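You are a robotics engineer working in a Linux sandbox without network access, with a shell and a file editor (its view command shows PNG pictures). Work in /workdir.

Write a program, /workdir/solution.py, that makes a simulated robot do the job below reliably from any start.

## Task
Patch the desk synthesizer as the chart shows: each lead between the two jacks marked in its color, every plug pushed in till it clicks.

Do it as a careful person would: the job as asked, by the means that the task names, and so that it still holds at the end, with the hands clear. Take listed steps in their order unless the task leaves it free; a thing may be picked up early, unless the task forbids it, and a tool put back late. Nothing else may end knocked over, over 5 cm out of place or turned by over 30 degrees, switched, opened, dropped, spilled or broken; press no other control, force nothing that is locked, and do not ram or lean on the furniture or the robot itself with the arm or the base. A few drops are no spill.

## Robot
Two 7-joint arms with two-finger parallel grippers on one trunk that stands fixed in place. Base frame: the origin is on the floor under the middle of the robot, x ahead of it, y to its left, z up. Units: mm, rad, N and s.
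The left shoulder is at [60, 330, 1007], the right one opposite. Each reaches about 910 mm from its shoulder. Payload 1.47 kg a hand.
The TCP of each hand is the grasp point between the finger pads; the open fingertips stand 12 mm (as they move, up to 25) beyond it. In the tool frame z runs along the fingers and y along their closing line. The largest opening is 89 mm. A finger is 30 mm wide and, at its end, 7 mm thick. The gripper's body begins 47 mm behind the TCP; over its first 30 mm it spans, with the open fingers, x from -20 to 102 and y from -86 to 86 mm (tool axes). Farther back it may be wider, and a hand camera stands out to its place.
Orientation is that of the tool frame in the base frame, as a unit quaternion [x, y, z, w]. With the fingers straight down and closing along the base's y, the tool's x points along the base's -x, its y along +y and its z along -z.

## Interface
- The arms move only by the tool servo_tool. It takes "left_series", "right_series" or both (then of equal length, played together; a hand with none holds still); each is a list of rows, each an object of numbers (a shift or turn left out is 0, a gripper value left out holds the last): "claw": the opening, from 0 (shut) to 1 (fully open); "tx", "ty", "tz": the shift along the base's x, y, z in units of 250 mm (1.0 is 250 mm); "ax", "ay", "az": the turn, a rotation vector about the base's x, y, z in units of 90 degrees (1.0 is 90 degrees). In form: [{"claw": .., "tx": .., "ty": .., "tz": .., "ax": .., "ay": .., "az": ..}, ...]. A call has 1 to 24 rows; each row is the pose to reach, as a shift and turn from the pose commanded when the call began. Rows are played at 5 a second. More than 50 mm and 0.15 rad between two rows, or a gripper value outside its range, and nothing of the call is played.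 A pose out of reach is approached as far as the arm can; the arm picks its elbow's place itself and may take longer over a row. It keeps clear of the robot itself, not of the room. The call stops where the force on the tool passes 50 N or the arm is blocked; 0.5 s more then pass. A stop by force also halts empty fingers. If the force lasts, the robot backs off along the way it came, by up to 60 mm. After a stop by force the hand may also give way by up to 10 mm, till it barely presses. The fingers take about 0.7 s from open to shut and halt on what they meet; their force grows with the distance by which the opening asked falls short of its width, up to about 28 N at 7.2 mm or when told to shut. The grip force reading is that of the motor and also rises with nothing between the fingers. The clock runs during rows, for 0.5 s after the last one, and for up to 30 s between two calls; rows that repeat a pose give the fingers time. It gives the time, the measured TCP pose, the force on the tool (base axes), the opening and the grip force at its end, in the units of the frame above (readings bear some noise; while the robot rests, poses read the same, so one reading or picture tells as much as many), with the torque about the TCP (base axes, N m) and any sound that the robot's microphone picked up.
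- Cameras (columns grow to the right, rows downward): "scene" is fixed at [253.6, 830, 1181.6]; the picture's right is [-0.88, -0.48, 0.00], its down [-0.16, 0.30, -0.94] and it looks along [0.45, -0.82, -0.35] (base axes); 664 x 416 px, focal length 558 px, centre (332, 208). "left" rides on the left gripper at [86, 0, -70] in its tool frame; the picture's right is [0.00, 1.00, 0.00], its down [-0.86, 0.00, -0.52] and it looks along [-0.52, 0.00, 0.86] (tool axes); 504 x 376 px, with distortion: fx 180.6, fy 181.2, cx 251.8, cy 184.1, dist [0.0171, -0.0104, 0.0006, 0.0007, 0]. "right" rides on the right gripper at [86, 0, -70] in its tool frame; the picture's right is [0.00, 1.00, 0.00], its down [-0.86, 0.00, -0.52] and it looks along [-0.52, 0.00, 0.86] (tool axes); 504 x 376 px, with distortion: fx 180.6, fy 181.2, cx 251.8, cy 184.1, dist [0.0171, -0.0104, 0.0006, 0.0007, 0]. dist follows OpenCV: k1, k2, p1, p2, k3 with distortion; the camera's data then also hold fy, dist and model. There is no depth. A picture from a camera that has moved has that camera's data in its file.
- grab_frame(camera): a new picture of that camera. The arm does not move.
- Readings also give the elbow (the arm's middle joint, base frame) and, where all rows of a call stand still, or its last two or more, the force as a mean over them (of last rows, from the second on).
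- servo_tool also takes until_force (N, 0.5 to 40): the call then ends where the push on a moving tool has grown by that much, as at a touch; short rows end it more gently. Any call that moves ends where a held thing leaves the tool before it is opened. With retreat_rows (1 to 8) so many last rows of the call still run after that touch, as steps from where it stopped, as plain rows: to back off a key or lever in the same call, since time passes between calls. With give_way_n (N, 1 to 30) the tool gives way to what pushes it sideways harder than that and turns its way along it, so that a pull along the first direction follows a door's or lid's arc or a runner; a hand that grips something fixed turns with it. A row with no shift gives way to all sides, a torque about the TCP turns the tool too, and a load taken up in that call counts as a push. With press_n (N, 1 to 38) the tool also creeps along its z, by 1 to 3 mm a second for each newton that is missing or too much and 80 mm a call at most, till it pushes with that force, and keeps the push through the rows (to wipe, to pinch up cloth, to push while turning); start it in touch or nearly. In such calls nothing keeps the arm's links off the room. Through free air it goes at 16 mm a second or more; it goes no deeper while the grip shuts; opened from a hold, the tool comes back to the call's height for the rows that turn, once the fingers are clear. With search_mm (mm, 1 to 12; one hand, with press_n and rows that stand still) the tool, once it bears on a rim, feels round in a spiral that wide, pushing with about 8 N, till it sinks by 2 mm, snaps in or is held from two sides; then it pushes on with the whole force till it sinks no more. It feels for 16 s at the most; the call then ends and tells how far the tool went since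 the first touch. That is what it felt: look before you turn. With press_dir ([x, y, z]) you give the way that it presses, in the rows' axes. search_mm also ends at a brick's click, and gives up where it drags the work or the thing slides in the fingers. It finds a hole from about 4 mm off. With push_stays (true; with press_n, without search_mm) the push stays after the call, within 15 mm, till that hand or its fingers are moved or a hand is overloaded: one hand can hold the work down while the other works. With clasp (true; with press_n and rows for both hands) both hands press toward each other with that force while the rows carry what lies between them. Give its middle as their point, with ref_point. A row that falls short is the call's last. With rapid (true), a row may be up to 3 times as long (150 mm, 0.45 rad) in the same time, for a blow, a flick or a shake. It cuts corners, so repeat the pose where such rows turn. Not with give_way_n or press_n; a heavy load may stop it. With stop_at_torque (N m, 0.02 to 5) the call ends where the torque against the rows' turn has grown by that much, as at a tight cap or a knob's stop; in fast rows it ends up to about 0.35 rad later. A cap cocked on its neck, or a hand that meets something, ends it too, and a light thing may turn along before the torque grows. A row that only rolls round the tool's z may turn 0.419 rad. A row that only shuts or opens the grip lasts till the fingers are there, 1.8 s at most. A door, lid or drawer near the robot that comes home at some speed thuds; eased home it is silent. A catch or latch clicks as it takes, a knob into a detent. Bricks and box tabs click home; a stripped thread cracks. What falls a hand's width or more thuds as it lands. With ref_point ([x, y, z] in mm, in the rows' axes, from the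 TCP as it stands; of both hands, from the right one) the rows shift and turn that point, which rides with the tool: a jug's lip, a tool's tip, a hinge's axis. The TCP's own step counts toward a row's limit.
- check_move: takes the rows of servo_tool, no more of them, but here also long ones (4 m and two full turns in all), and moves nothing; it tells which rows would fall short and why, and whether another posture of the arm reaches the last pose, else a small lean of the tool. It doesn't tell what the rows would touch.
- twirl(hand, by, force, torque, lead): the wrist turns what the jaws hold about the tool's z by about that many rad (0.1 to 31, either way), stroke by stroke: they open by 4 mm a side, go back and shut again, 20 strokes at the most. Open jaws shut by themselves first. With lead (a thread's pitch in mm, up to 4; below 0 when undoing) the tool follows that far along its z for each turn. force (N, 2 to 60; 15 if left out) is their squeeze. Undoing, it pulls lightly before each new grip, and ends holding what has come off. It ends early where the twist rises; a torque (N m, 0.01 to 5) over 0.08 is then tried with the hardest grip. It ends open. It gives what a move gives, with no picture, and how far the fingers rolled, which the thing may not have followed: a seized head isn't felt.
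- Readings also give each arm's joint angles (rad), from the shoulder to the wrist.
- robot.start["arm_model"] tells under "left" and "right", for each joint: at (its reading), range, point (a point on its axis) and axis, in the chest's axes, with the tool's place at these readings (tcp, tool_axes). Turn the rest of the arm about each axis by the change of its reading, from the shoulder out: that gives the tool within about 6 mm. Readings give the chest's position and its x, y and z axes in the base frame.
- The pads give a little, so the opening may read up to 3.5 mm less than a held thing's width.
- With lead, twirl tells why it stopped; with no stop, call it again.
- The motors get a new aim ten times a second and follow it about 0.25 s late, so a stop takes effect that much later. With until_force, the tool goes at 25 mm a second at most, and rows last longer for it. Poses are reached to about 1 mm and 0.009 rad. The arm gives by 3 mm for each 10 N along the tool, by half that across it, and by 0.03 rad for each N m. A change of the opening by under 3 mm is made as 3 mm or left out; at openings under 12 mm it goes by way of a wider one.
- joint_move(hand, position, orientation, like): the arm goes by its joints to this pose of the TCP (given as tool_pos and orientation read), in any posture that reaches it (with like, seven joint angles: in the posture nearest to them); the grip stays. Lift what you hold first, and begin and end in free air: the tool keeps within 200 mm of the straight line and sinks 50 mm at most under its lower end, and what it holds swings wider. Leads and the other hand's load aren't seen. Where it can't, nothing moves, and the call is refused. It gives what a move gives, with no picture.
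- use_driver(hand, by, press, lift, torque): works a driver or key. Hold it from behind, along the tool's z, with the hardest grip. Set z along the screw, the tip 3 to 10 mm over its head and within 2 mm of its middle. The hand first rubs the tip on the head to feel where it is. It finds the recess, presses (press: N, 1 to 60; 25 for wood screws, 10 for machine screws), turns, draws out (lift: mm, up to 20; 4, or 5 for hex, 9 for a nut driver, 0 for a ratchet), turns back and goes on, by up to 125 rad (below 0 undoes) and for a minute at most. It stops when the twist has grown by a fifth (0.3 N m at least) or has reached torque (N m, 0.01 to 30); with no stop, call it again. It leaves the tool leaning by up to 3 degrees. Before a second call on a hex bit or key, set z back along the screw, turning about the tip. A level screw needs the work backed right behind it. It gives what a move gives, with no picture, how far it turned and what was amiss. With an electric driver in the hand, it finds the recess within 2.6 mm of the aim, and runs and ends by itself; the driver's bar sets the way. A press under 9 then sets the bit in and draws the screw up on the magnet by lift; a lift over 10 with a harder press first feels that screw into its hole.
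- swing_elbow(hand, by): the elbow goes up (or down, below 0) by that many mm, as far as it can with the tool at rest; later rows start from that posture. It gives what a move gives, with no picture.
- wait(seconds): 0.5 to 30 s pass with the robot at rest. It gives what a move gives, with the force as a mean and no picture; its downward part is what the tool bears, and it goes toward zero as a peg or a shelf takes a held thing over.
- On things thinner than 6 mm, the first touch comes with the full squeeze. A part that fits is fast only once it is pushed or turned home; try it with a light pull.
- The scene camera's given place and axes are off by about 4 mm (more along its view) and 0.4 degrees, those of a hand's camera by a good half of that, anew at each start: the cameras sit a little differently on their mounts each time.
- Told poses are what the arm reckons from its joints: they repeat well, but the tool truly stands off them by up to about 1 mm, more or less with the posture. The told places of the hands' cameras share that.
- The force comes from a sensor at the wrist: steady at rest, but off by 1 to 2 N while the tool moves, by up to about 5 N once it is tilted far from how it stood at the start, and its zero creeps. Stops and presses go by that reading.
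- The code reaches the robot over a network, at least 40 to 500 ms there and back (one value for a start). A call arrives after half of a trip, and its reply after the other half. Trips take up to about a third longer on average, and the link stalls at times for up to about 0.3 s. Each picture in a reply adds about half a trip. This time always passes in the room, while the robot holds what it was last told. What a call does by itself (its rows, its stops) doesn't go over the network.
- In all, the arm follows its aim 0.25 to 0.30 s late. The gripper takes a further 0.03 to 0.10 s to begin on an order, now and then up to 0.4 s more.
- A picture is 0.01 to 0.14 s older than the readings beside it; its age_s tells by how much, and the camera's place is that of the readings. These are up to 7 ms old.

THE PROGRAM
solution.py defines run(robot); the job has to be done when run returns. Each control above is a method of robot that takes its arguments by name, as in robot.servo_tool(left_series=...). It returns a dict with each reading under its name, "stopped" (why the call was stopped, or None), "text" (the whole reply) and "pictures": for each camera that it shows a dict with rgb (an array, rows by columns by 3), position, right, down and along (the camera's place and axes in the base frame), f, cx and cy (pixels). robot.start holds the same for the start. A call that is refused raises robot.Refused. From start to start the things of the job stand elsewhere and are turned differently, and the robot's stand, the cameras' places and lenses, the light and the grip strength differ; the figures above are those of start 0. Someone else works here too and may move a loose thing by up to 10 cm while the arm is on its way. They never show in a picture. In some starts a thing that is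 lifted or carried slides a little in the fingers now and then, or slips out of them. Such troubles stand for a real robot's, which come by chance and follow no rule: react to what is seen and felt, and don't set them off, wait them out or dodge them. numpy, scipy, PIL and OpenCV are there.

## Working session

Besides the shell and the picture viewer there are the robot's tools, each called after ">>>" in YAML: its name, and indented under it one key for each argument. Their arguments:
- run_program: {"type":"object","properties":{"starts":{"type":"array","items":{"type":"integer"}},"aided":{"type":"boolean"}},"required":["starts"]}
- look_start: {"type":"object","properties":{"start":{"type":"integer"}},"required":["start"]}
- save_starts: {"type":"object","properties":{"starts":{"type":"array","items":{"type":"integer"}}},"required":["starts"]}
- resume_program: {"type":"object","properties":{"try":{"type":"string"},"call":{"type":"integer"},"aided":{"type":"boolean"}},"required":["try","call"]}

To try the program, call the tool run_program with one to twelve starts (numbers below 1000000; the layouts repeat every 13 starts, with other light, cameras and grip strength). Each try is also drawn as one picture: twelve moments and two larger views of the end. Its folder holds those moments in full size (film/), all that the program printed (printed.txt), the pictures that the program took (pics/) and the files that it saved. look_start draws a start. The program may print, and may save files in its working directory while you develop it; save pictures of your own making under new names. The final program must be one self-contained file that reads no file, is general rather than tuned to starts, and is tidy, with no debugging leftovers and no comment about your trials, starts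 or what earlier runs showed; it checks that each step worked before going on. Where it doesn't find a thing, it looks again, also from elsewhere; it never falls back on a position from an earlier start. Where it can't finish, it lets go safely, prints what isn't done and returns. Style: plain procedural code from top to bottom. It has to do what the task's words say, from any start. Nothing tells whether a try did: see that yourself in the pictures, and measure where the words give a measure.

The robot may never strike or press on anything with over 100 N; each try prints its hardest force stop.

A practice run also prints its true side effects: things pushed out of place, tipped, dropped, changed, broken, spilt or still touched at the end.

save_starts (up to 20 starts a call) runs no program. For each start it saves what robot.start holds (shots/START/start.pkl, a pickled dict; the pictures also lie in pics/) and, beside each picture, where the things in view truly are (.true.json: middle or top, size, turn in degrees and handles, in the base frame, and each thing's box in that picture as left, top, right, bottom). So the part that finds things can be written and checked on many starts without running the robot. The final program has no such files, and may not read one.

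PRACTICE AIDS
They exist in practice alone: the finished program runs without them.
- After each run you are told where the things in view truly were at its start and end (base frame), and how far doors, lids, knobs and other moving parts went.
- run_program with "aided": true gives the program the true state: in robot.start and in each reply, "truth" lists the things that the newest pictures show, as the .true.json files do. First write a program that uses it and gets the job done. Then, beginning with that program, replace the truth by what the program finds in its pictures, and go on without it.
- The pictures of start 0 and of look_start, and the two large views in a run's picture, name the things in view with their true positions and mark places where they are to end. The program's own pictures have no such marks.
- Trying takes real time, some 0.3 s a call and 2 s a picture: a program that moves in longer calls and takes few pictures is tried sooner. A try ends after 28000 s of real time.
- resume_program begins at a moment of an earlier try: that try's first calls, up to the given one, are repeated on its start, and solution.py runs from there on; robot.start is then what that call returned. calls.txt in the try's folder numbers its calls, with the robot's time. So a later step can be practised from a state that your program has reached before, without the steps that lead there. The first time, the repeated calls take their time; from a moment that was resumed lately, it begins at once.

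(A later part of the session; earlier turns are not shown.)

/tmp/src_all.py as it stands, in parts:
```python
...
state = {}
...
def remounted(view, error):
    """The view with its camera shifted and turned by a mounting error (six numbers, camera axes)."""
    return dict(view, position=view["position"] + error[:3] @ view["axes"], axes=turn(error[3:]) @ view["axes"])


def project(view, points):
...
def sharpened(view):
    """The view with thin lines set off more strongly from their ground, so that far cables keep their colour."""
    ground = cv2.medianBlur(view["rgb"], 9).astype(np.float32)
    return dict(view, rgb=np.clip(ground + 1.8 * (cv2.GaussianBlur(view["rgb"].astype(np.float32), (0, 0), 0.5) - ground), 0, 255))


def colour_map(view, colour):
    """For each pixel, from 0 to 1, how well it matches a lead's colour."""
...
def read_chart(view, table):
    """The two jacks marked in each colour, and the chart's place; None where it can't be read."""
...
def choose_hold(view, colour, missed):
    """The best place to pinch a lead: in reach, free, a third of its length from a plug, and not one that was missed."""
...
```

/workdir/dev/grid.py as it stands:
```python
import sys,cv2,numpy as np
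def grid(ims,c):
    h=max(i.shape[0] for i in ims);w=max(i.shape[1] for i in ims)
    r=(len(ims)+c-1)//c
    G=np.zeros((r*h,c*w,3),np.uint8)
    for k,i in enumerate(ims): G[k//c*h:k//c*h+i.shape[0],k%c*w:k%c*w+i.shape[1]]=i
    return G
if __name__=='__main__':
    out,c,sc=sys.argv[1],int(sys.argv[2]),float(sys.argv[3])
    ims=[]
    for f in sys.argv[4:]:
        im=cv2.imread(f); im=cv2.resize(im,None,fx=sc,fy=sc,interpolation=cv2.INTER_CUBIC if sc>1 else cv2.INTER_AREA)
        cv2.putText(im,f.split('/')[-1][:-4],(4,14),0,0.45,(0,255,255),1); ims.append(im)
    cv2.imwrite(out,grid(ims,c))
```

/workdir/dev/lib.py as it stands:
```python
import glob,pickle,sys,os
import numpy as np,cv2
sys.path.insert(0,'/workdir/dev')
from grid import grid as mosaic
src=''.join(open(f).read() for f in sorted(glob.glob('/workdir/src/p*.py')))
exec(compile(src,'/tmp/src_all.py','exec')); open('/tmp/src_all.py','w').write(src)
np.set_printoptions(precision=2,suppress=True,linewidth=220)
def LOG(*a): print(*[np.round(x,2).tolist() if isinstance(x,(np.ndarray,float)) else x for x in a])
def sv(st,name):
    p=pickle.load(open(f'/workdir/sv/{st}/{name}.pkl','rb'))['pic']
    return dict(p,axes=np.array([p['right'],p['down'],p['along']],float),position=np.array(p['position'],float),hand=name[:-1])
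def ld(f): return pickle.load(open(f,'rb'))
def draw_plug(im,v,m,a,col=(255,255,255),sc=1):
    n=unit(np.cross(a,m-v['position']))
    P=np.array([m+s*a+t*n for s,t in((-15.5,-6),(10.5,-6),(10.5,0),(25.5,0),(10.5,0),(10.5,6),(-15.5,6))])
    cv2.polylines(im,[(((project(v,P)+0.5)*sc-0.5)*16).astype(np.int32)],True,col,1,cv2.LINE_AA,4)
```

```bash
cd /workdir && cat > dev/t6.py <<'E'
exec(open('/workdir/dev/lib.py').read())
cal=ld('v/cal.pkl'); ims=[]
LOG=lambda *a:None
for st in range(13):
    state['panel'],mounts=cal[st][:2]
    state['chart']=read_chart(remounted(sv(st,'right5'),mounts['right']),740)[1]
    v=sv(st,'left0'); c='orange'; x=choose_hold(v,c,[]); print(st,x)
    im=v['rgb'][:,:,::-1].copy(); cv2.circle(im,tuple(project(v,x['spot']).astype(int).tolist()),6,(255,255,255),1)
    for X in (400,450,500): cv2.polylines(im,[project(v,np.array([[X,y,740.] for y in (300,400,500)])).astype(np.int32)],False,(255,255,0),1)
    ims+=[im[70:340,140:370],np.dstack([(colour_map(sharpened(v),c)*255).astype(np.uint8)]*3)[70:340,140:370]]
cv2.imwrite('v/a.png',mosaic(ims,8))
E
python dev/t6.py | cut -c1-120
```

```text
0 {'merit': np.float64(0.7949153711804159), 'spot': array([578.  , 354.  , 741.53]), 'direction': array([0.94, 0.34, 0. 
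1 {'merit': np.float64(0.6747002532490499), 'spot': array([614.  , 408.  , 742.39]), 'direction': array([0.87, 0.5 , 0. 
2 {'merit': np.float64(0.6975763860241697), 'spot': array([490.  , 408.  , 741.75]), 'direction': array([ 0.94, -0.34,  
3 {'merit': np.float64(0.6769343545445211), 'spot': array([576.  , 400.  , 741.76]), 'direction': array([0.97, 0.26, 0. 
4 {'merit': np.float64(0.3794310710463551), 'spot': array([718.  , 348.  , 741.92]), 'direction': array([0.91, 0.42, 0. 
5 {'merit': np.float64(0.39794384741866656), 'spot': array([546.  , 258.  , 741.95]), 'direction': array([0.71, 0.71, 0.
6 {'merit': np.float64(0.6517382195004232), 'spot': array([586.  , 440.  , 741.47]), 'direction': array([ 0.91, -0.42,  
7 {'merit': np.float64(0.6747444798954733), 'spot': array([624.  , 280.  , 741.91]), 'direction': array([0.77, 0.64, 0. 
8 {'merit': np.float64(0.6300477705035237), 'spot': array([718.  , 346.  , 742.08]), 'direction': array([ 0.87, -0.5 ,  
9 {'merit': np.float64(0.5551205292270245), 'spot': array([728.  , 250.  , 741.42]), 'direction': array([1.  , 0.09, 0. 
10 {'merit': np.float64(0.6457067658909567), 'spot': array([604.  , 446.  , 741.72]), 'direction': array([0.98, 0.17, 0.
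11 {'merit': np.float64(0.5626441767224081), 'spot': array([490.  , 222.  , 741.77]), 'direction': array([ 0., -1.,  0.]
12 {'merit': np.float64(0.7402439644345052), 'spot': array([490., 384., 742.]), 'direction': array([ 0.97, -0.26,  0.  ]
```

View /workdir/v/a.png

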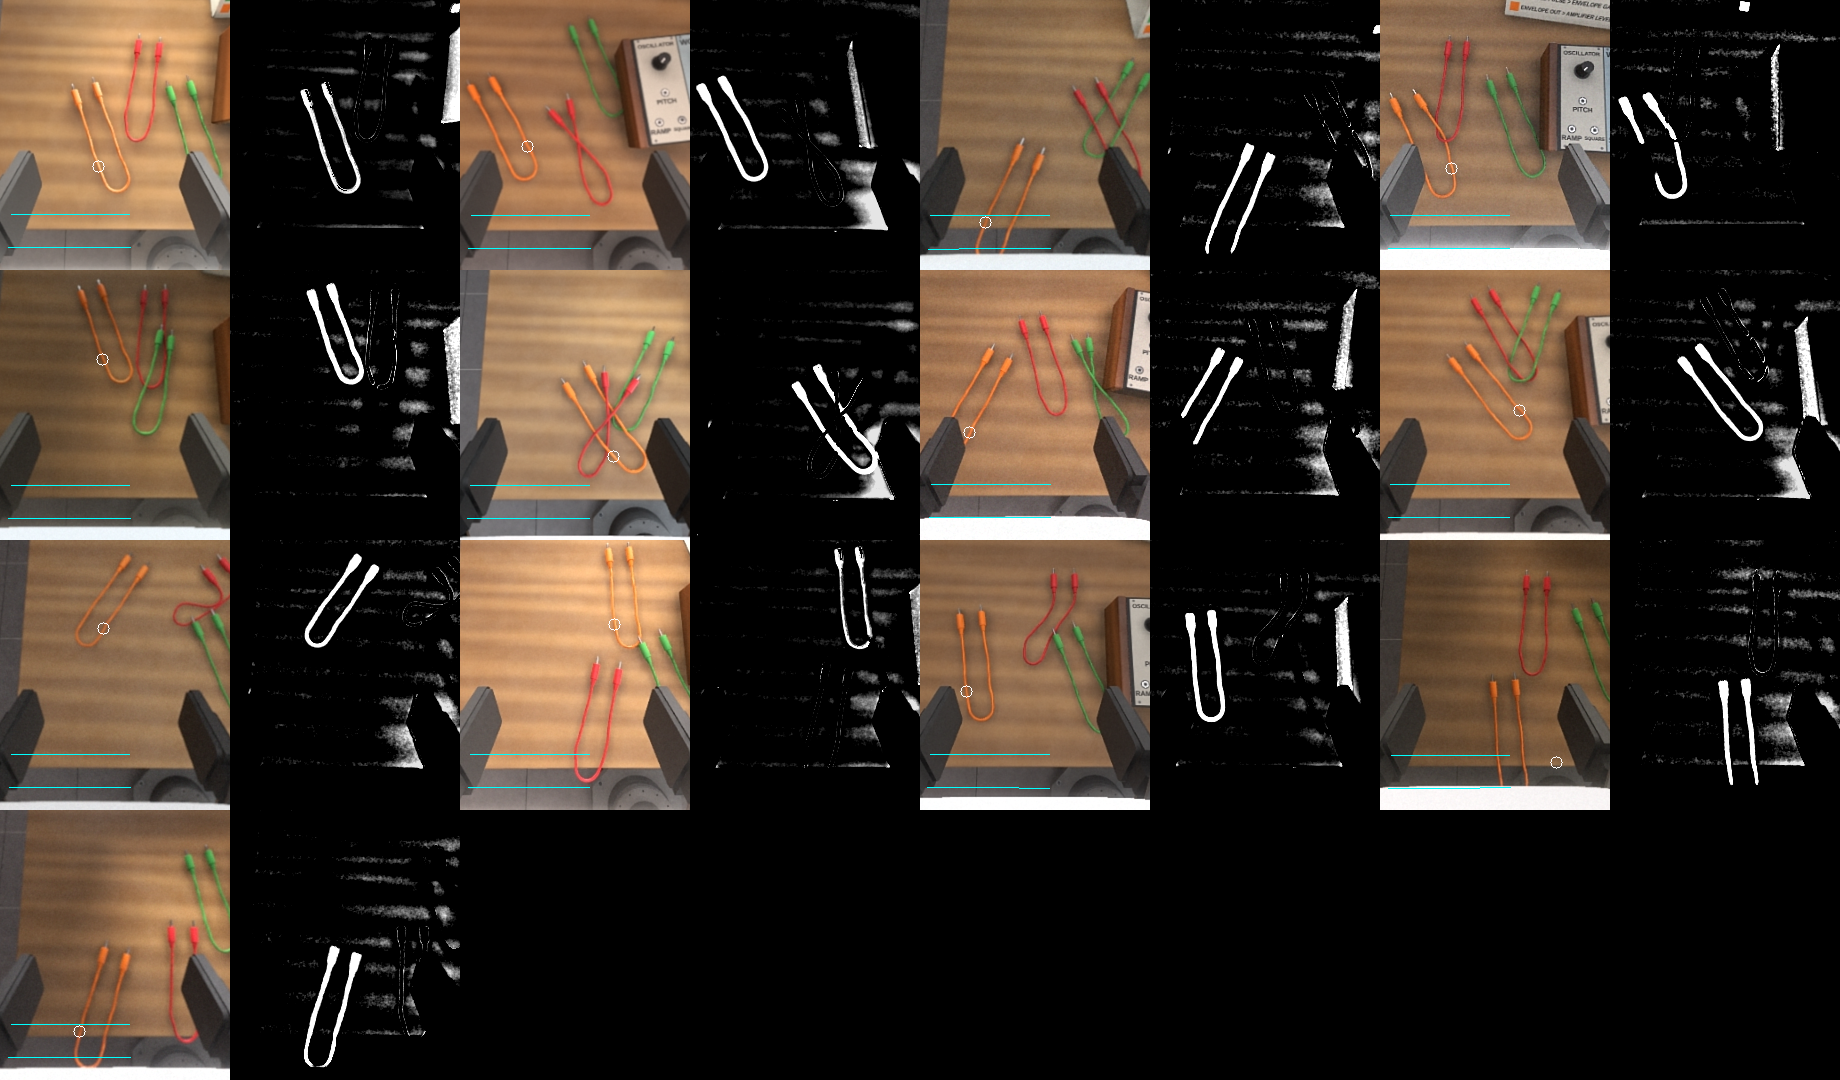

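```bash
cd /workdir && cat dev/build.sh && cat src/p0_head.py && cat src/p1_cam.py && cat src/p2_panel.py
```

```text
cd /workdir; cat src/p*.py > solution.py; python -c "import ast;ast.parse(open('solution.py').read())"
"""Patch the desk synthesizer as its chart shows.

The hand cameras find the panel and read the chart. For each lead the nearer hand, the holder,
pinches the cable and lifts it, so that both plugs hang pin down. The other hand takes one plug
after the other from the air and pushes it into its jack till it clicks. The holder keeps the
cable up meanwhile and then leans its arch back, away from the jacks that are still open.
Lengths are in mm, forces in N and angles in rad, in the base frame.
"""
import itertools

import cv2
import numpy as np
from scipy.optimize import least_squares
from scipy.spatial.transform import Rotation
import pickle, time  #DBG

UP = np.array([0.0, 0.0, 1.0])
SIDE = {"left": 1, "right": -1}
OTHER = {"left": "right", "right": "left"}

# The panel, from its middle: to the right, to the back, up. Each module has a back jack and two front jacks.
MODULES = 68.0 * np.arange(-2, 3)
JACKS = np.array([(u + du, v, 0) for u in MODULES for du, v in ((0, -8.5), (-17, -52.5), (17, -52.5))])
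SCREWS = np.array([(u + du, v, -0.6) for u in MODULES for du in (-27, 27) for v in (-78.5, 78.5)])
KNOBS = np.array([(u, 41, 0) for u in MODULES])
MARKS = np.vstack([JACKS, SCREWS])
TABLE_HEIGHT = 740.0
PANEL_RISE = 56.7
CHART_SCALE, CHART_LEAN, CHART_RISE = 1.15, np.radians(30), 152.5

# A plug along its axis, from its middle: the end of its sleeve, both ends of its body and its pin's tip.
SLEEVE_END, BODY_BACK, BODY_FRONT, PIN_TIP = -25.5, -15.5, 10.5, 25.5
BODY_RADIUS = 6.0

# How far the fingers lean forward from straight down: to insert a plug and to look around.
WORK_TILT, LEVEL_TILT = np.radians([72, 80])

# Hue (degrees) of each lead's colour, and how far from it the hue may lie.
HUES = {"red": (357, 13), "orange": (27, 15), "yellow": (56, 18), "green": (118, 35), "blue": (219, 20), "purple": (279, 25)}

state = {}


class Trouble(Exception):
    """A step did not work."""


def LOG(*a):  #DBG
    with open('log.txt', 'a') as f:  #DBG
        print('%6.1f' % state.get('reading', {}).get('time', 0), *[np.round(x, 2).tolist() if isinstance(x, (np.ndarray, float)) else x for x in a], file=f)  #DBG
#DBG
#DBG
# ---------------------------------------------------------------- geometry

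def unit(vector):
    return vector / np.linalg.norm(vector, axis=-1, keepdims=True)


def heading(azimuth):
    return np.array([np.cos(azimuth), np.sin(azimuth), 0.0])


def turn(rotation_vector):
    return Rotation.from_rotvec(rotation_vector).as_matrix()


def tilted(azimuth, tilt):
    """Tool axes with the fingers leaning forward from straight down by tilt, the camera on top."""
    along = heading(azimuth) * np.sin(tilt) - UP * np.cos(tilt)
    top = heading(azimuth) * np.cos(tilt) + UP * np.sin(tilt)
    return np.column_stack([top, np.cross(along, top), along])


def board_axes(azimuth, rise=0.0):
    """Rows: to the right, to the back and out of a board whose back is raised by the angle rise."""
    right = heading(azimuth - np.pi / 2)
    back = heading(azimuth) * np.cos(rise) + UP * np.sin(rise)
    return np.array([right, back, np.cross(right, back)])


def on_panel(panel, points):
    """Base coordinates of points on a panel that stands at (x, y, z, azimuth)."""
    return panel[:3] + np.asarray(points, float) @ board_axes(panel[3])


def on_chart(chart, points):
    """Base coordinates of panel points as drawn on a chart at (x, y, z, azimuth, lean)."""
    return chart[:3] + CHART_SCALE * points @ board_axes(chart[3], np.pi / 2 - chart[4])


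def grid(*ranges):
    return np.stack(np.meshgrid(*ranges, indexing="ij"), -1).reshape(-1, len(ranges)).astype(float)


# ---------------------------------------------------------------- pictures

def remounted(view, error):
    """The view with its camera shifted and turned by a mounting error (six numbers, camera axes)."""
    return dict(view, position=view["position"] + error[:3] @ view["axes"], axes=turn(error[3:]) @ view["axes"])


def project(view, points):
    seen = (points - view["position"]) @ view["axes"].T
    depth = np.maximum(seen[..., 2], 1e-3)
    x, y = seen[..., 0] / depth, seen[..., 1] / depth
    k1, k2, p1, p2, _ = view["dist"]
    r2 = np.minimum(x * x + y * y, 3.6)
    radial = 1 + k1 * r2 + k2 * r2 * r2
    column = view["cx"] + view["f"] * (x * radial + 2 * p1 * x * y + p2 * (r2 + 2 * x * x))
    row = view["cy"] + view["fy"] * (y * radial + 2 * p2 * x * y + p1 * (r2 + 2 * y * y))
    return np.stack([column, row], -1)


def rays(view, pixels):
    lens = np.array([[view["f"], 0, view["cx"]], [0, view["fy"], view["cy"]], [0, 0, 1]])
    flat = cv2.undistortPoints(pixels.reshape(-1, 1, 2).astype(float), lens, np.array(view["dist"], float))[:, 0]
    return unit(np.column_stack([flat, np.ones(len(flat))]) @ view["axes"])


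def sample(image, view, points):
    """The image's values where the points show in the view, and 0 outside it."""
    pixels = np.clip(project(view, points), -9, 9999).astype(np.float32).reshape(-1, 2)
    padded = np.resize(pixels, (-(-len(pixels) // 1024), 1024, 2))
    values = cv2.remap(image, padded, None, cv2.INTER_LINEAR)
    return values.reshape(-1, *image.shape[2:])[:len(pixels)].reshape(*points.shape[:-1], *image.shape[2:])


def hsv(view):
    return cv2.split(cv2.cvtColor(view["rgb"].astype(np.float32) / 255, cv2.COLOR_RGB2HSV))


def ramp(value, start, end):
    return np.clip((value - start) / (end - start), 0, 1)


def sharpened(view):
    """The view with thin lines set off more strongly from their ground, so that far cables keep their colour."""
    ground = cv2.medianBlur(view["rgb"], 9).astype(np.float32)
    return dict(view, rgb=np.clip(ground + 1.8 * (cv2.GaussianBlur(view["rgb"].astype(np.float32), (0, 0), 0.5) - ground), 0, 255))


def colour_map(view, colour):
    """For each pixel, from 0 to 1, how well it matches a lead's colour."""
    hue, saturation, value = hsv(view)
    middle, width = HUES[colour]
    off = abs((hue - middle + 180) % 360 - 180)
    match = ramp(off, width + 2, width - 2) * ramp(value, 0.08, 0.16)
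    if colour == "yellow":
        return match * ramp(hue, 35, 43) * ramp(saturation, 0.18, 0.28)
    if colour != "orange":
        palest = 0.42 if colour == "red" else 0.22
        return match * ramp(saturation, palest, palest + 0.18)
    # Orange shares its hue with wood, but is brighter or more saturated than the wood around it.
    wood = match * (saturation > 0.28) * (saturation < 0.64) + np.float32(1e-6)

    def around(image):
        return (cv2.blur(image * wood, (71, 71)) + 0.05 * np.mean(image * wood)) / (cv2.blur(wood, (71, 71)) + 0.05 * wood.mean())

    red, green, _ = cv2.split(view["rgb"].astype(np.float32) + 5)
    brighter = np.log(np.maximum(red / around(red), green / around(green)))
    excess = 0.9 * ramp(brighter, 0.1, 0.3) + np.clip(saturation - around(saturation) - 0.07, 0, 1) / 0.15
    glare = (value > 0.98) & (saturation < 0.62) & (abs(hue - 42) < 8)
    return np.maximum(match, glare) * np.clip(excess + np.minimum(brighter, 0), 0, 1) * ramp(saturation, 0.26, 0.36)


# ---------------------------------------------------------------- the panel and the chart

def design_score(view, middles, axes, knob_height):
    """How well the panel's design, with its blue and grey stripes and dark knobs, shows at each of the middles."""
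    logs = cv2.GaussianBlur(np.log(view["rgb"].astype(np.float32) + 10), (0, 0), 1.0)
    blueness, lightness = logs[..., 2] - logs[..., 0], logs.mean(2)

    def at(image, points):
        return sample(image, view, middles[:, None] + points @ axes)

    borders = grid(MODULES[:4] + 34, [-68, -30, 10, 45], [0])
    steps = (at(blueness, borders + [7, 0, 0]) - at(blueness, borders - [7, 0, 0])) * np.repeat([1, -1, 1, -1], 4)
    dark = np.minimum(at(lightness, KNOBS + [22, 0, 0]), at(lightness, KNOBS - [22, 0, 0])) - at(lightness, KNOBS + [0, 0, knob_height])
    return np.clip(steps / 0.2, -1, 1).mean(1) + np.clip(dark / 0.7, -0.3, 1).mean(1)


def search_design(view, middles, axes_at, knob_height):
    """The middle and azimuth at which the design shows best, or None."""
    best, best_score = None, 1.2
    for azimuth in np.radians(np.arange(-40, 41, 4)):
        scores = design_score(view, middles, axes_at(azimuth), knob_height)
        if scores.max() > best_score:
            best, best_score = np.append(middles[scores.argmax()], azimuth), scores.max()
    LOG('design', best, float(best_score))  #DBG
    return best


def hole_map(view, panel, step=0.5):
    """The panel seen from straight above, with high values at small dark spots; also its points."""
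    across, back = np.arange(-190, 190, step), np.arange(-105, 105, step)
    points = on_panel(panel, grid(across, back, [0])).reshape(len(across), len(back), 3)
    light = np.log(sample(view["rgb"].astype(np.float32).mean(2), view, points) + 15)
    light = cv2.GaussianBlur(light, (0, 0), 0.7 / step)
    ring = [np.roll(light, np.round(3.3 / step * heading(angle)[:2]).astype(int), (0, 1)) for angle in np.arange(12) * np.pi / 6]
    return np.min(ring, 0) - light, light, points


def find_holes(view, panel):
    """The places, at the panel's height, of the small dark spots in a view: jacks, screws and some strays."""
    depth, light, points = hole_map(view, panel)
    peaks = (depth == cv2.dilate(depth, np.ones((9, 9)))) & (depth > 0.15)
    holes = []
    for i, j in np.argwhere(peaks[5:-5, 5:-5]):
        window = np.s_[i:i + 11, j:j + 11]
        level = np.exp(light[i + 5, j + 5]) * (0.3 + 0.7 * np.exp(depth[i + 5, j + 5]))
        weight = np.clip(level - np.exp(light[window]), 0, None) * (np.hypot(*np.ogrid[-5:6, -5:6]) < 4.5)
        holes.append(np.tensordot(weight, points[window], 2) / weight.sum())
    return np.array(holes).reshape(-1, 3)


def match_marks(view, panel, reach):
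    """The jacks and screws that show within reach of where they are expected: their numbers and pixels."""
    holes = find_holes(view, panel)
    if not len(holes):
        return np.zeros(0, int), np.zeros((0, 2))
    flat = (holes - panel[:3]) @ board_axes(panel[3])[:2].T
    best, best_votes = None, -1
    for spin, scale in itertools.product(np.linspace(-1, 1, 9) * reach / 200, 1 + np.linspace(-1, 1, 5) * reach / 300):
        gaps = flat - scale * (MARKS @ turn(spin * UP))[:, None, :2]
        for shift in gaps[np.linalg.norm(gaps, axis=2) < reach]:
            misses = np.linalg.norm(gaps - shift, axis=2)
            votes = np.clip(1 - (misses.min(1) / 2.5) ** 2, 0, 1).sum()
            if votes > best_votes:
                best, best_votes = misses, votes
    if best is None:
        return np.zeros(0, int), np.zeros((0, 2))
    numbers = np.flatnonzero(best.min(1) < 2.5)
    return numbers, project(view, holes[best.argmin(1)[numbers]])


def fit_panel(views, panel, reach, play):
    """Fit the panel's place and both cameras' mounting errors to the marks in the views.

    play scales how far the cameras may sit from where the views have them.
    Gives the panel, the errors by hand and the count of marks that agree."""
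    matches = [match_marks(view, panel, reach) for view in views]
    spread = play * np.array([2, 2, 4, 0.005, 0.005, 0.005] * 2)

    def misses(x):
        errors = {"left": x[4:10], "right": x[10:]}
        return np.vstack([project(remounted(view, errors[view["hand"]]), on_panel(x[:4], MARKS[numbers])) - pixels
                          for view, (numbers, pixels) in zip(views, matches)])

    def residuals(x):
        return np.r_[misses(x).ravel() / 0.5, x[4:] / spread, (x[:4] - panel) / [20, 20, 5 * play ** 2, 0.1]]

    x = least_squares(residuals, np.r_[panel, np.zeros(12)], loss="soft_l1", x_scale=np.r_[1, 1, 1, 0.01, spread]).x
    LOG('panel', x[:3], np.degrees(x[3]), x[4:7], np.degrees(x[7:10]), x[10:13], np.degrees(x[13:]), [len(n) for n, _ in matches], float(np.median(np.linalg.norm(misses(x), axis=1))) if len(misses(x)) else 0)  #DBG
    return x[:4], {"left": x[4:10], "right": x[10:]}, int(np.sum(np.linalg.norm(misses(x), axis=1) < 1.5))


def search_panel(view):
    middles = grid(np.arange(560, 880, 5), np.arange(-260, 261, 5), [TABLE_HEIGHT + PANEL_RISE])
    return search_design(view, middles, board_axes, 10)


def read_chart(view, table):
    """The two jacks marked in each colour, and the chart's place; None where it can't be read."""
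    middles = grid(np.arange(800, 1150, 7), np.arange(-300, 301, 6), [table + CHART_RISE])
    found = search_design(view, middles, lambda azimuth: CHART_SCALE * board_axes(azimuth, np.pi / 2 - CHART_LEAN), 0)
    if found is None:
        return None
    maps = np.dstack([dot_map(view, colour) for colour in HUES])
    disc = np.array([4 * heading(angle) for angle in np.arange(6) * np.pi / 3] + [np.zeros(3)])
    best, best_score = None, -1
    for change in grid(np.arange(-12, 13, 4), np.arange(-6, 7, 3), np.arange(-9, 10, 3), np.radians([-4, -2, 0, 2, 4])):
        chart = np.append(found + change, CHART_LEAN)
        marks = sample(maps, view, on_chart(chart, JACKS[:, None] + disc)).mean(1)
        score = np.sort(marks, 0)[-2:].sum()
        if score > best_score:
            best, best_score = (chart, marks), score
    chart, marks = best
    order = np.argsort(-marks, 0)
    ranked = np.take_along_axis(marks, order, 0)
    LOG('chart', chart, ranked[:3])  #DBG
    if np.any(ranked[1] < ranked[2] + 0.25) or len(set(order[:2].ravel())) < 2 * len(HUES):
        return None
    return {colour: sorted(order[:2, k], key=lambda jack: JACKS[jack, 0]) for k, colour in enumerate(HUES)}, chart


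def dot_map(view, colour):
    """For each pixel, how well it matches a colour as printed on the chart."""
    hue, saturation, _ = hsv(view)
    gaps = np.array([abs((hue - middle + 180) % 360 - 180) for middle in (358, 24, 49, 125, 217, 275)])
    return (gaps.argmin(0) == list(HUES).index(colour)) * ramp(saturation, 0.22, 0.42)
```

```bash
cd /workdir && cat src/p3_plug.py && cat src/p4_move.py
```

```text
# ---------------------------------------------------------------- plugs

def plug_scores(views, maps, middles, axis):
    """How well a plug with this axis shows at each of the middles: body and cable coloured, flanks and front not."""
    body = [(s, t) for s in (-12, -5, 1, 7) for t in (-3.5, 0, 3.5)]
    flanks = [(s, t) for s in (-12, -3, 7) for t in (-9.5, 9.5)]
    front, neck, tail = [(19, -3), (19, 3), (25, 0)], [(-25, -7), (-25, 7)], [(-22, 0), (-28, 0), (-34, 0)]
    parts = ((body, 0.8), (flanks, -0.6), (front, -0.4), (neck, -0.25), (tail, 0.2))
    spots = np.vstack([part for part, _ in parts])
    weights = np.concatenate([np.full(len(part), weight / len(part)) for part, weight in parts])
    scores = []
    for view, image in zip(views, maps):
        sideways = unit(np.cross(axis, middles - view["position"]))
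        scores.append(sample(image, view, middles[:, None] + spots[:, :1] * axis + spots[:, 1:] * sideways[:, None]) @ weights)
    return (np.mean(scores, 0) + np.min(scores, 0)) / 2


def find_plugs(views, colour, middles, axes):
    """The plugs of a colour that show in all views at one of the middles, best first, each as (middle, axis, score)."""
    maps = [colour_map(view, colour) for view in views]
    for view, image in zip(views, maps):
        if len(middles):
            middles = middles[sample(cv2.blur(image, (4, 4)), view, middles) > 0.55]
    if not len(middles):
        return []
    middles = middles[::1 + len(middles) // 6000]
    scores = np.array([plug_scores(views, maps, middles, axis) for axis in axes])
    plugs = []
    while len(plugs) < 2 and scores.max() > 0.45:
        i, j = np.unravel_index(scores.argmax(), scores.shape)
        plugs.append((middles[j], axes[i], scores[i, j]))
        scores[:, np.linalg.norm(middles - middles[j], axis=1) < 22] = 0
    return plugs


def rod_cover(view, directions, middle, axis, start, end, radius, softness):
    """How far, from 0 to 1, each ray of a camera is covered by a rod along the axis."""
    offset = view["position"] - middle
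    cosine = directions @ axis
    sine = np.sqrt(np.maximum(1 - cosine ** 2, 1e-4))
    miss = abs(np.cross(directions, axis) @ offset) / sine
    nearest = (offset @ axis - cosine * (directions @ offset)) / sine ** 2
    bulge = np.sqrt(np.maximum(radius ** 2 - miss ** 2, 0.25)) * abs(cosine)
    edges = np.array([radius - miss, (nearest - start) * sine + bulge, (end - nearest) * sine + bulge])
    return np.prod(0.5 + 0.5 * np.tanh(edges / softness), 0)


def pixels_around(view, points, margin):
    """The picture's pixels that lie within a margin of the points' outline."""
    mask = np.zeros(view["rgb"].shape[:2], np.uint8)
    outline = cv2.convexHull(np.clip(project(view, points), -999, 999).round().astype(np.int32))
    cv2.fillConvexPoly(mask, outline, 1)
    cv2.polylines(mask, [outline], True, 1, 2 * int(margin))
    return np.argwhere(mask)[:, ::-1]


def fit_plug(views, colour, middle, axis):
    """Fit a plug's outline to the views. Gives its middle, its axis and the misfit."""
    patches = []
    for view in views:
        pixel_size = np.linalg.norm(middle - view["position"]) / view["f"]
        pixels = pixels_around(view, middle + np.outer([-18, 12], axis), 12 / pixel_size)
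        if len(pixels):
            patches.append((view, rays(view, pixels), colour_map(view, colour)[pixels[:, 1], pixels[:, 0]], pixel_size))

    def pose(x):
        return middle + x[:3], unit(axis + x[3:6] / 30)

    def residuals(x):
        errors = []
        for view, directions, seen, pixel_size in patches:
            rods = ((BODY_BACK - x[6], BODY_FRONT + x[6], BODY_RADIUS + x[6]), (SLEEVE_END, 0, 3.4 + x[6]), (-45, 0, 2 + x[6]))
            cover = np.max([rod_cover(view, directions, *pose(x), *rod, pixel_size) for rod in rods], 0)
            errors.append((cover - seen) * pixel_size)
        return np.concatenate(errors + [x * 0.05])

    x = least_squares(residuals, np.zeros(7), loss="soft_l1", f_scale=0.3, max_nfev=30).x
    # Colour that is missing inside the outline counts in full; colour around it may be a cable behind the plug.
    errors = residuals(x)[:-7]
    return *pose(x), np.sum(errors ** 2 * np.where(errors > 0, 1, 0.3)) / (312 * len(patches))


LEVEL_AXES = np.array([heading(angle) for angle in np.radians(np.arange(0, 360, 10))])
HANGING_AXES = unit(grid(np.arange(-0.75, 0.8, 0.25), np.arange(-0.75, 0.8, 0.25), [-1]))


def on_open_table(view, points):
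    """Which of the points are neither under nor behind the synthesizer or the chart in a view."""
    panel, chart = state["panel"], state["chart"]
    sight = view["position"] - points
    hidden = np.zeros(len(points), bool)
    for height in np.linspace(0, PANEL_RISE - BODY_RADIUS + 2, 4):
        passing = (points + sight * height / sight[:, 2:] - panel[:3]) @ board_axes(panel[3]).T
        hidden |= np.all(abs(passing[:, :2]) < [190, 88], 1)
    board = board_axes(chart[3], np.pi / 2 - chart[4])
    start, way = (points - chart[:3]) @ board.T, sight @ board.T
    crossing = start[:, 0] - way[:, 0] * start[:, 2] / way[:, 2]
    return ~hidden & ((start[:, 2] > 0) | (abs(crossing) > 215))


def lying_plugs(view, colour):
    """The plugs of a colour that lie on the table in a view, best first, each as (middle, axis, score)."""
    middles = grid(np.arange(470, 1000, 2), np.arange(-720, 721, 2), [table_height() + BODY_RADIUS])
    plugs = find_plugs([view], colour, middles[on_open_table(view, middles)], LEVEL_AXES)
    LOG('lying', colour, [(m.round(1).tolist(), round(float(e), 2)) for m, a, e in plugs])  #DBG
    return [plug for plug in plugs if plug[2] > max(0.6, plugs[0][2] - 0.25)]


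def cable_holds(view, colour, spots):
    """Where among the spots a lead's cable lies free on the table: middles, directions and how good each is to pinch."""
    own = colour_map(sharpened(view), colour)
    leads = ramp(np.max([colour_map(view, any_colour) for any_colour in HUES], 0), 0.5, 0.9)
    spots = spots[(sample(own, view, spots) > 0.4) & on_open_table(view, spots)]
    if not len(spots):
        return spots, spots, np.zeros(0)

    def mean(image, axis, lengths, widths):
        offsets = grid(lengths, widths) @ [axis, np.cross(UP, axis)]
        return sample(image, view, spots[:, None] + offsets).mean(1)

    axes = np.array([heading(angle) for angle in np.radians(np.arange(-90, 90, 5))])
    along = np.arange(-20, 21, 4)
    lines = np.array([mean(own, axis, along, [-1, 0, 1]) - mean(own, axis, along, [-4.5, 4.5]) for axis in axes])
    crowds = np.array([mean(leads, axis, along, [-18, -14, -10, -7, 7, 10, 14, 18]) for axis in axes])
    best = lines.argmax(0), np.arange(len(spots))
    return spots, axes[best[0]], lines[best] - 4 * crowds[best]


def hanging_plug(views, colour, near, span):
    """The lowest plug of a colour that hangs within span of a place in the views, as (middle, axis, misfit), or None."""
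    middles = near + grid(*[np.arange(-reach, reach + 1, 3) for reach in span])
    plugs = [fit_plug(views, colour, middle, axis) for middle, axis, _ in find_plugs(views, colour, middles, HANGING_AXES)]
    LOG('hanging', colour, *[x for plug in plugs for x in plug])  #DBG
    return min((plug for plug in plugs if plug[2] < 0.2), key=lambda plug: plug[0][2] + 400 * plug[2], default=None)


# ---------------------------------------------------------------- the robot

class Spy:  #DBG
    def __init__(self, robot): self.robot = robot  #DBG
    def __getattr__(self, name): return getattr(self.robot, name)  #DBG
    def grab_frame(self, camera):  #DBG
        reply = self.robot.grab_frame(camera=camera); state['truth'] = reply.get('truth'); return reply  #DBG
#DBG
#DBG
# Joint angles with the elbow up and the hand bent up from the forearm, or down from it.
WRIST_RAISED = [0, 0.5, 0, 2.6, 0, -1.3, 0]
WRIST_LOWERED = [0, 0.6, 0, 1.8, 0, 0.8, 0]
ARM_REACH, HAND_LENGTH = 632.0, 258.0


def call(control, **arguments):
    """Use one of the robot's controls and keep its readings."""
    before = {h: opening(h) for h in SIDE}  #DBG
    try:
        state["reading"] = getattr(state["robot"], control)(**arguments)
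    except state["robot"].Refused as refusal:
        raise Trouble(f"the robot refused {control}: {refusal}") from refusal
    state["clicked"] |= any(sound in str(state["reading"].get("heard")) for sound in ("snap", "click"))
    for h in SIDE:  #DBG
        if control == 'servo_tool' and 1 < before[h] < 14 and 'claw' not in str(arguments.get(h + '_series')) and abs(before[h] - opening(h)) > 1.5: LOG('   opening', h, before[h], opening(h))  #DBG
    if state["reading"]["stopped"] or state["reading"].get("heard"):  #DBG
        LOG('   !', control, str(state["reading"]["stopped"])[:90], state["reading"].get("heard"))  #DBG
    return state["reading"]


def pose(hand):
    reading = state["reading"]
    return np.array(reading[hand + "_tool_pos"], float), Rotation.from_quat(reading[hand + "_orientation"]).as_matrix()


def shoulder(hand):
    return np.array([60.0, 330.0 * SIDE[hand], 1007.0])


def force(hand):
    return np.array(state["reading"][hand + "_contact_force"], float)


def opening(hand):
    return state["reading"][hand + "_opening"]


def look(hand, tag=''):
    """A picture from a hand's camera, with the camera where it truly sits as far as that is known."""
    picture = state["robot"].grab_frame(camera=hand)["pictures"][hand]
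    picture = dict(picture, truth=state.pop('truth', None))  #DBG
    view = dict(picture, hand=hand, position=np.array(picture["position"], float),
                axes=np.array([picture["right"], picture["down"], picture["along"]], float))
    state['n'] = state.get('n', 0) + 1  #DBG
    pickle.dump(dict(remounted(view, state["mounts"][hand]), poses={h: pose(h) for h in SIDE}, st={k: v for k, v in state.items() if k not in ('robot', 'reading', 'tables')}, opening={h: opening(h) for h in SIDE}), open('%03d_%s_%s.pkl' % (state['n'], hand[0], tag), 'wb'))  #DBG
    LOG('look', state['n'], hand, tag)  #DBG
    return remounted(view, state["mounts"][hand])


def row(shift, spin=np.zeros(3)):
    return dict(zip(("tx", "ty", "tz", "ax", "ay", "az"), map(float, np.r_[shift / 250, spin / (np.pi / 2)])))


def step_to(hand, position, axes):
    """The shift and the rotation vector that take a hand to a pose."""
    here, now = pose(hand)
    return position - here, Rotation.from_matrix(axes @ now.T).as_rotvec()


def move(targets, speed=200.0, width=None, **options):
    """Take the hands in straight lines to their (position, axes), easing in and out. Gives why it stopped, or None."""
    steps = {hand: step_to(hand, *target) for hand, target in targets.items()}
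    length = max(max(np.linalg.norm(shift) / (speed / 5), np.linalg.norm(spin) / 0.13) for shift, spin in steps.values())
    count = int(np.ceil(1.5 * length)) + 1
    shares = np.linspace(0, 1, count + 1)
    shares = shares ** 2 * (3 - 2 * shares)
    for first in range(0, count, 24):
        series = {hand + "_series": [row(shift * share, spin * share) for share in shares[first + 1:first + 25] - shares[first]]
                  for hand, (shift, spin) in steps.items()}
        if width is not None:
            for rows in series.values():
                rows[0]["claw"] = width / 89
        if call("servo_tool", **series, **options)["stopped"]:
            break
    return state["reading"]["stopped"]


def go(targets, speed=200.0, width=None):
    """Move through free air, and make sure that the hands have arrived."""
    for _ in range(2):
        move(targets, speed, width)
        misses = [step_to(hand, *target) for hand, target in targets.items()]
        if all(np.linalg.norm(shift) < 8 and np.linalg.norm(spin) < 0.08 for shift, spin in misses):
            return
        LOG('short', misses, [state["reading"][h + "_joint angles"] for h in targets])  #DBG
    raise Trouble("a hand could not get to its place")


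def set_fingers(hand, width):
    call("servo_tool", **{hand + "_series": [{"claw": width / 89}]})


def holds_plug(hand):
    return 8.0 < opening(hand) < 14.5


def holds_cable(hand):
    return 1.2 < opening(hand) < 5.0


def rest_pose(hand):
    return np.array([540.0, 300.0 * SIDE[hand], 980.0]), tilted(-0.6 * SIDE[hand], LEVEL_TILT)


def take_posture(hand, position, axes, like):
    """Bring an empty hand to a pose, with its wrist bent the way it is in the posture like."""
    joints = state["reading"][hand + "_joint angles"]
    if joints[5] * like[5] < 0 or abs(joints[4]) > 1.4:
        call("joint_move", hand=hand, position=position.tolist(), like=like, orientation=Rotation.from_matrix(axes).as_quat().tolist())
    else:
        go({hand: (position, axes)}, speed=240)
    LOG('posture', hand, state["reading"][hand + "_joint angles"], state["reading"][hand + "_elbow"])  #DBG


def rest(hand):
    """Bring an empty hand to its side, elbow and wrist raised: from there the level hand reaches the whole panel."""
    take_posture(hand, *rest_pose(hand), WRIST_RAISED)
    if state["reading"][hand + "_elbow"][2] < 1200:
        call("swing_elbow", hand=hand, by=150)
        LOG('elbow', hand, state["reading"][hand + "_joint angles"], state["reading"][hand + "_elbow"])  #DBG
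```

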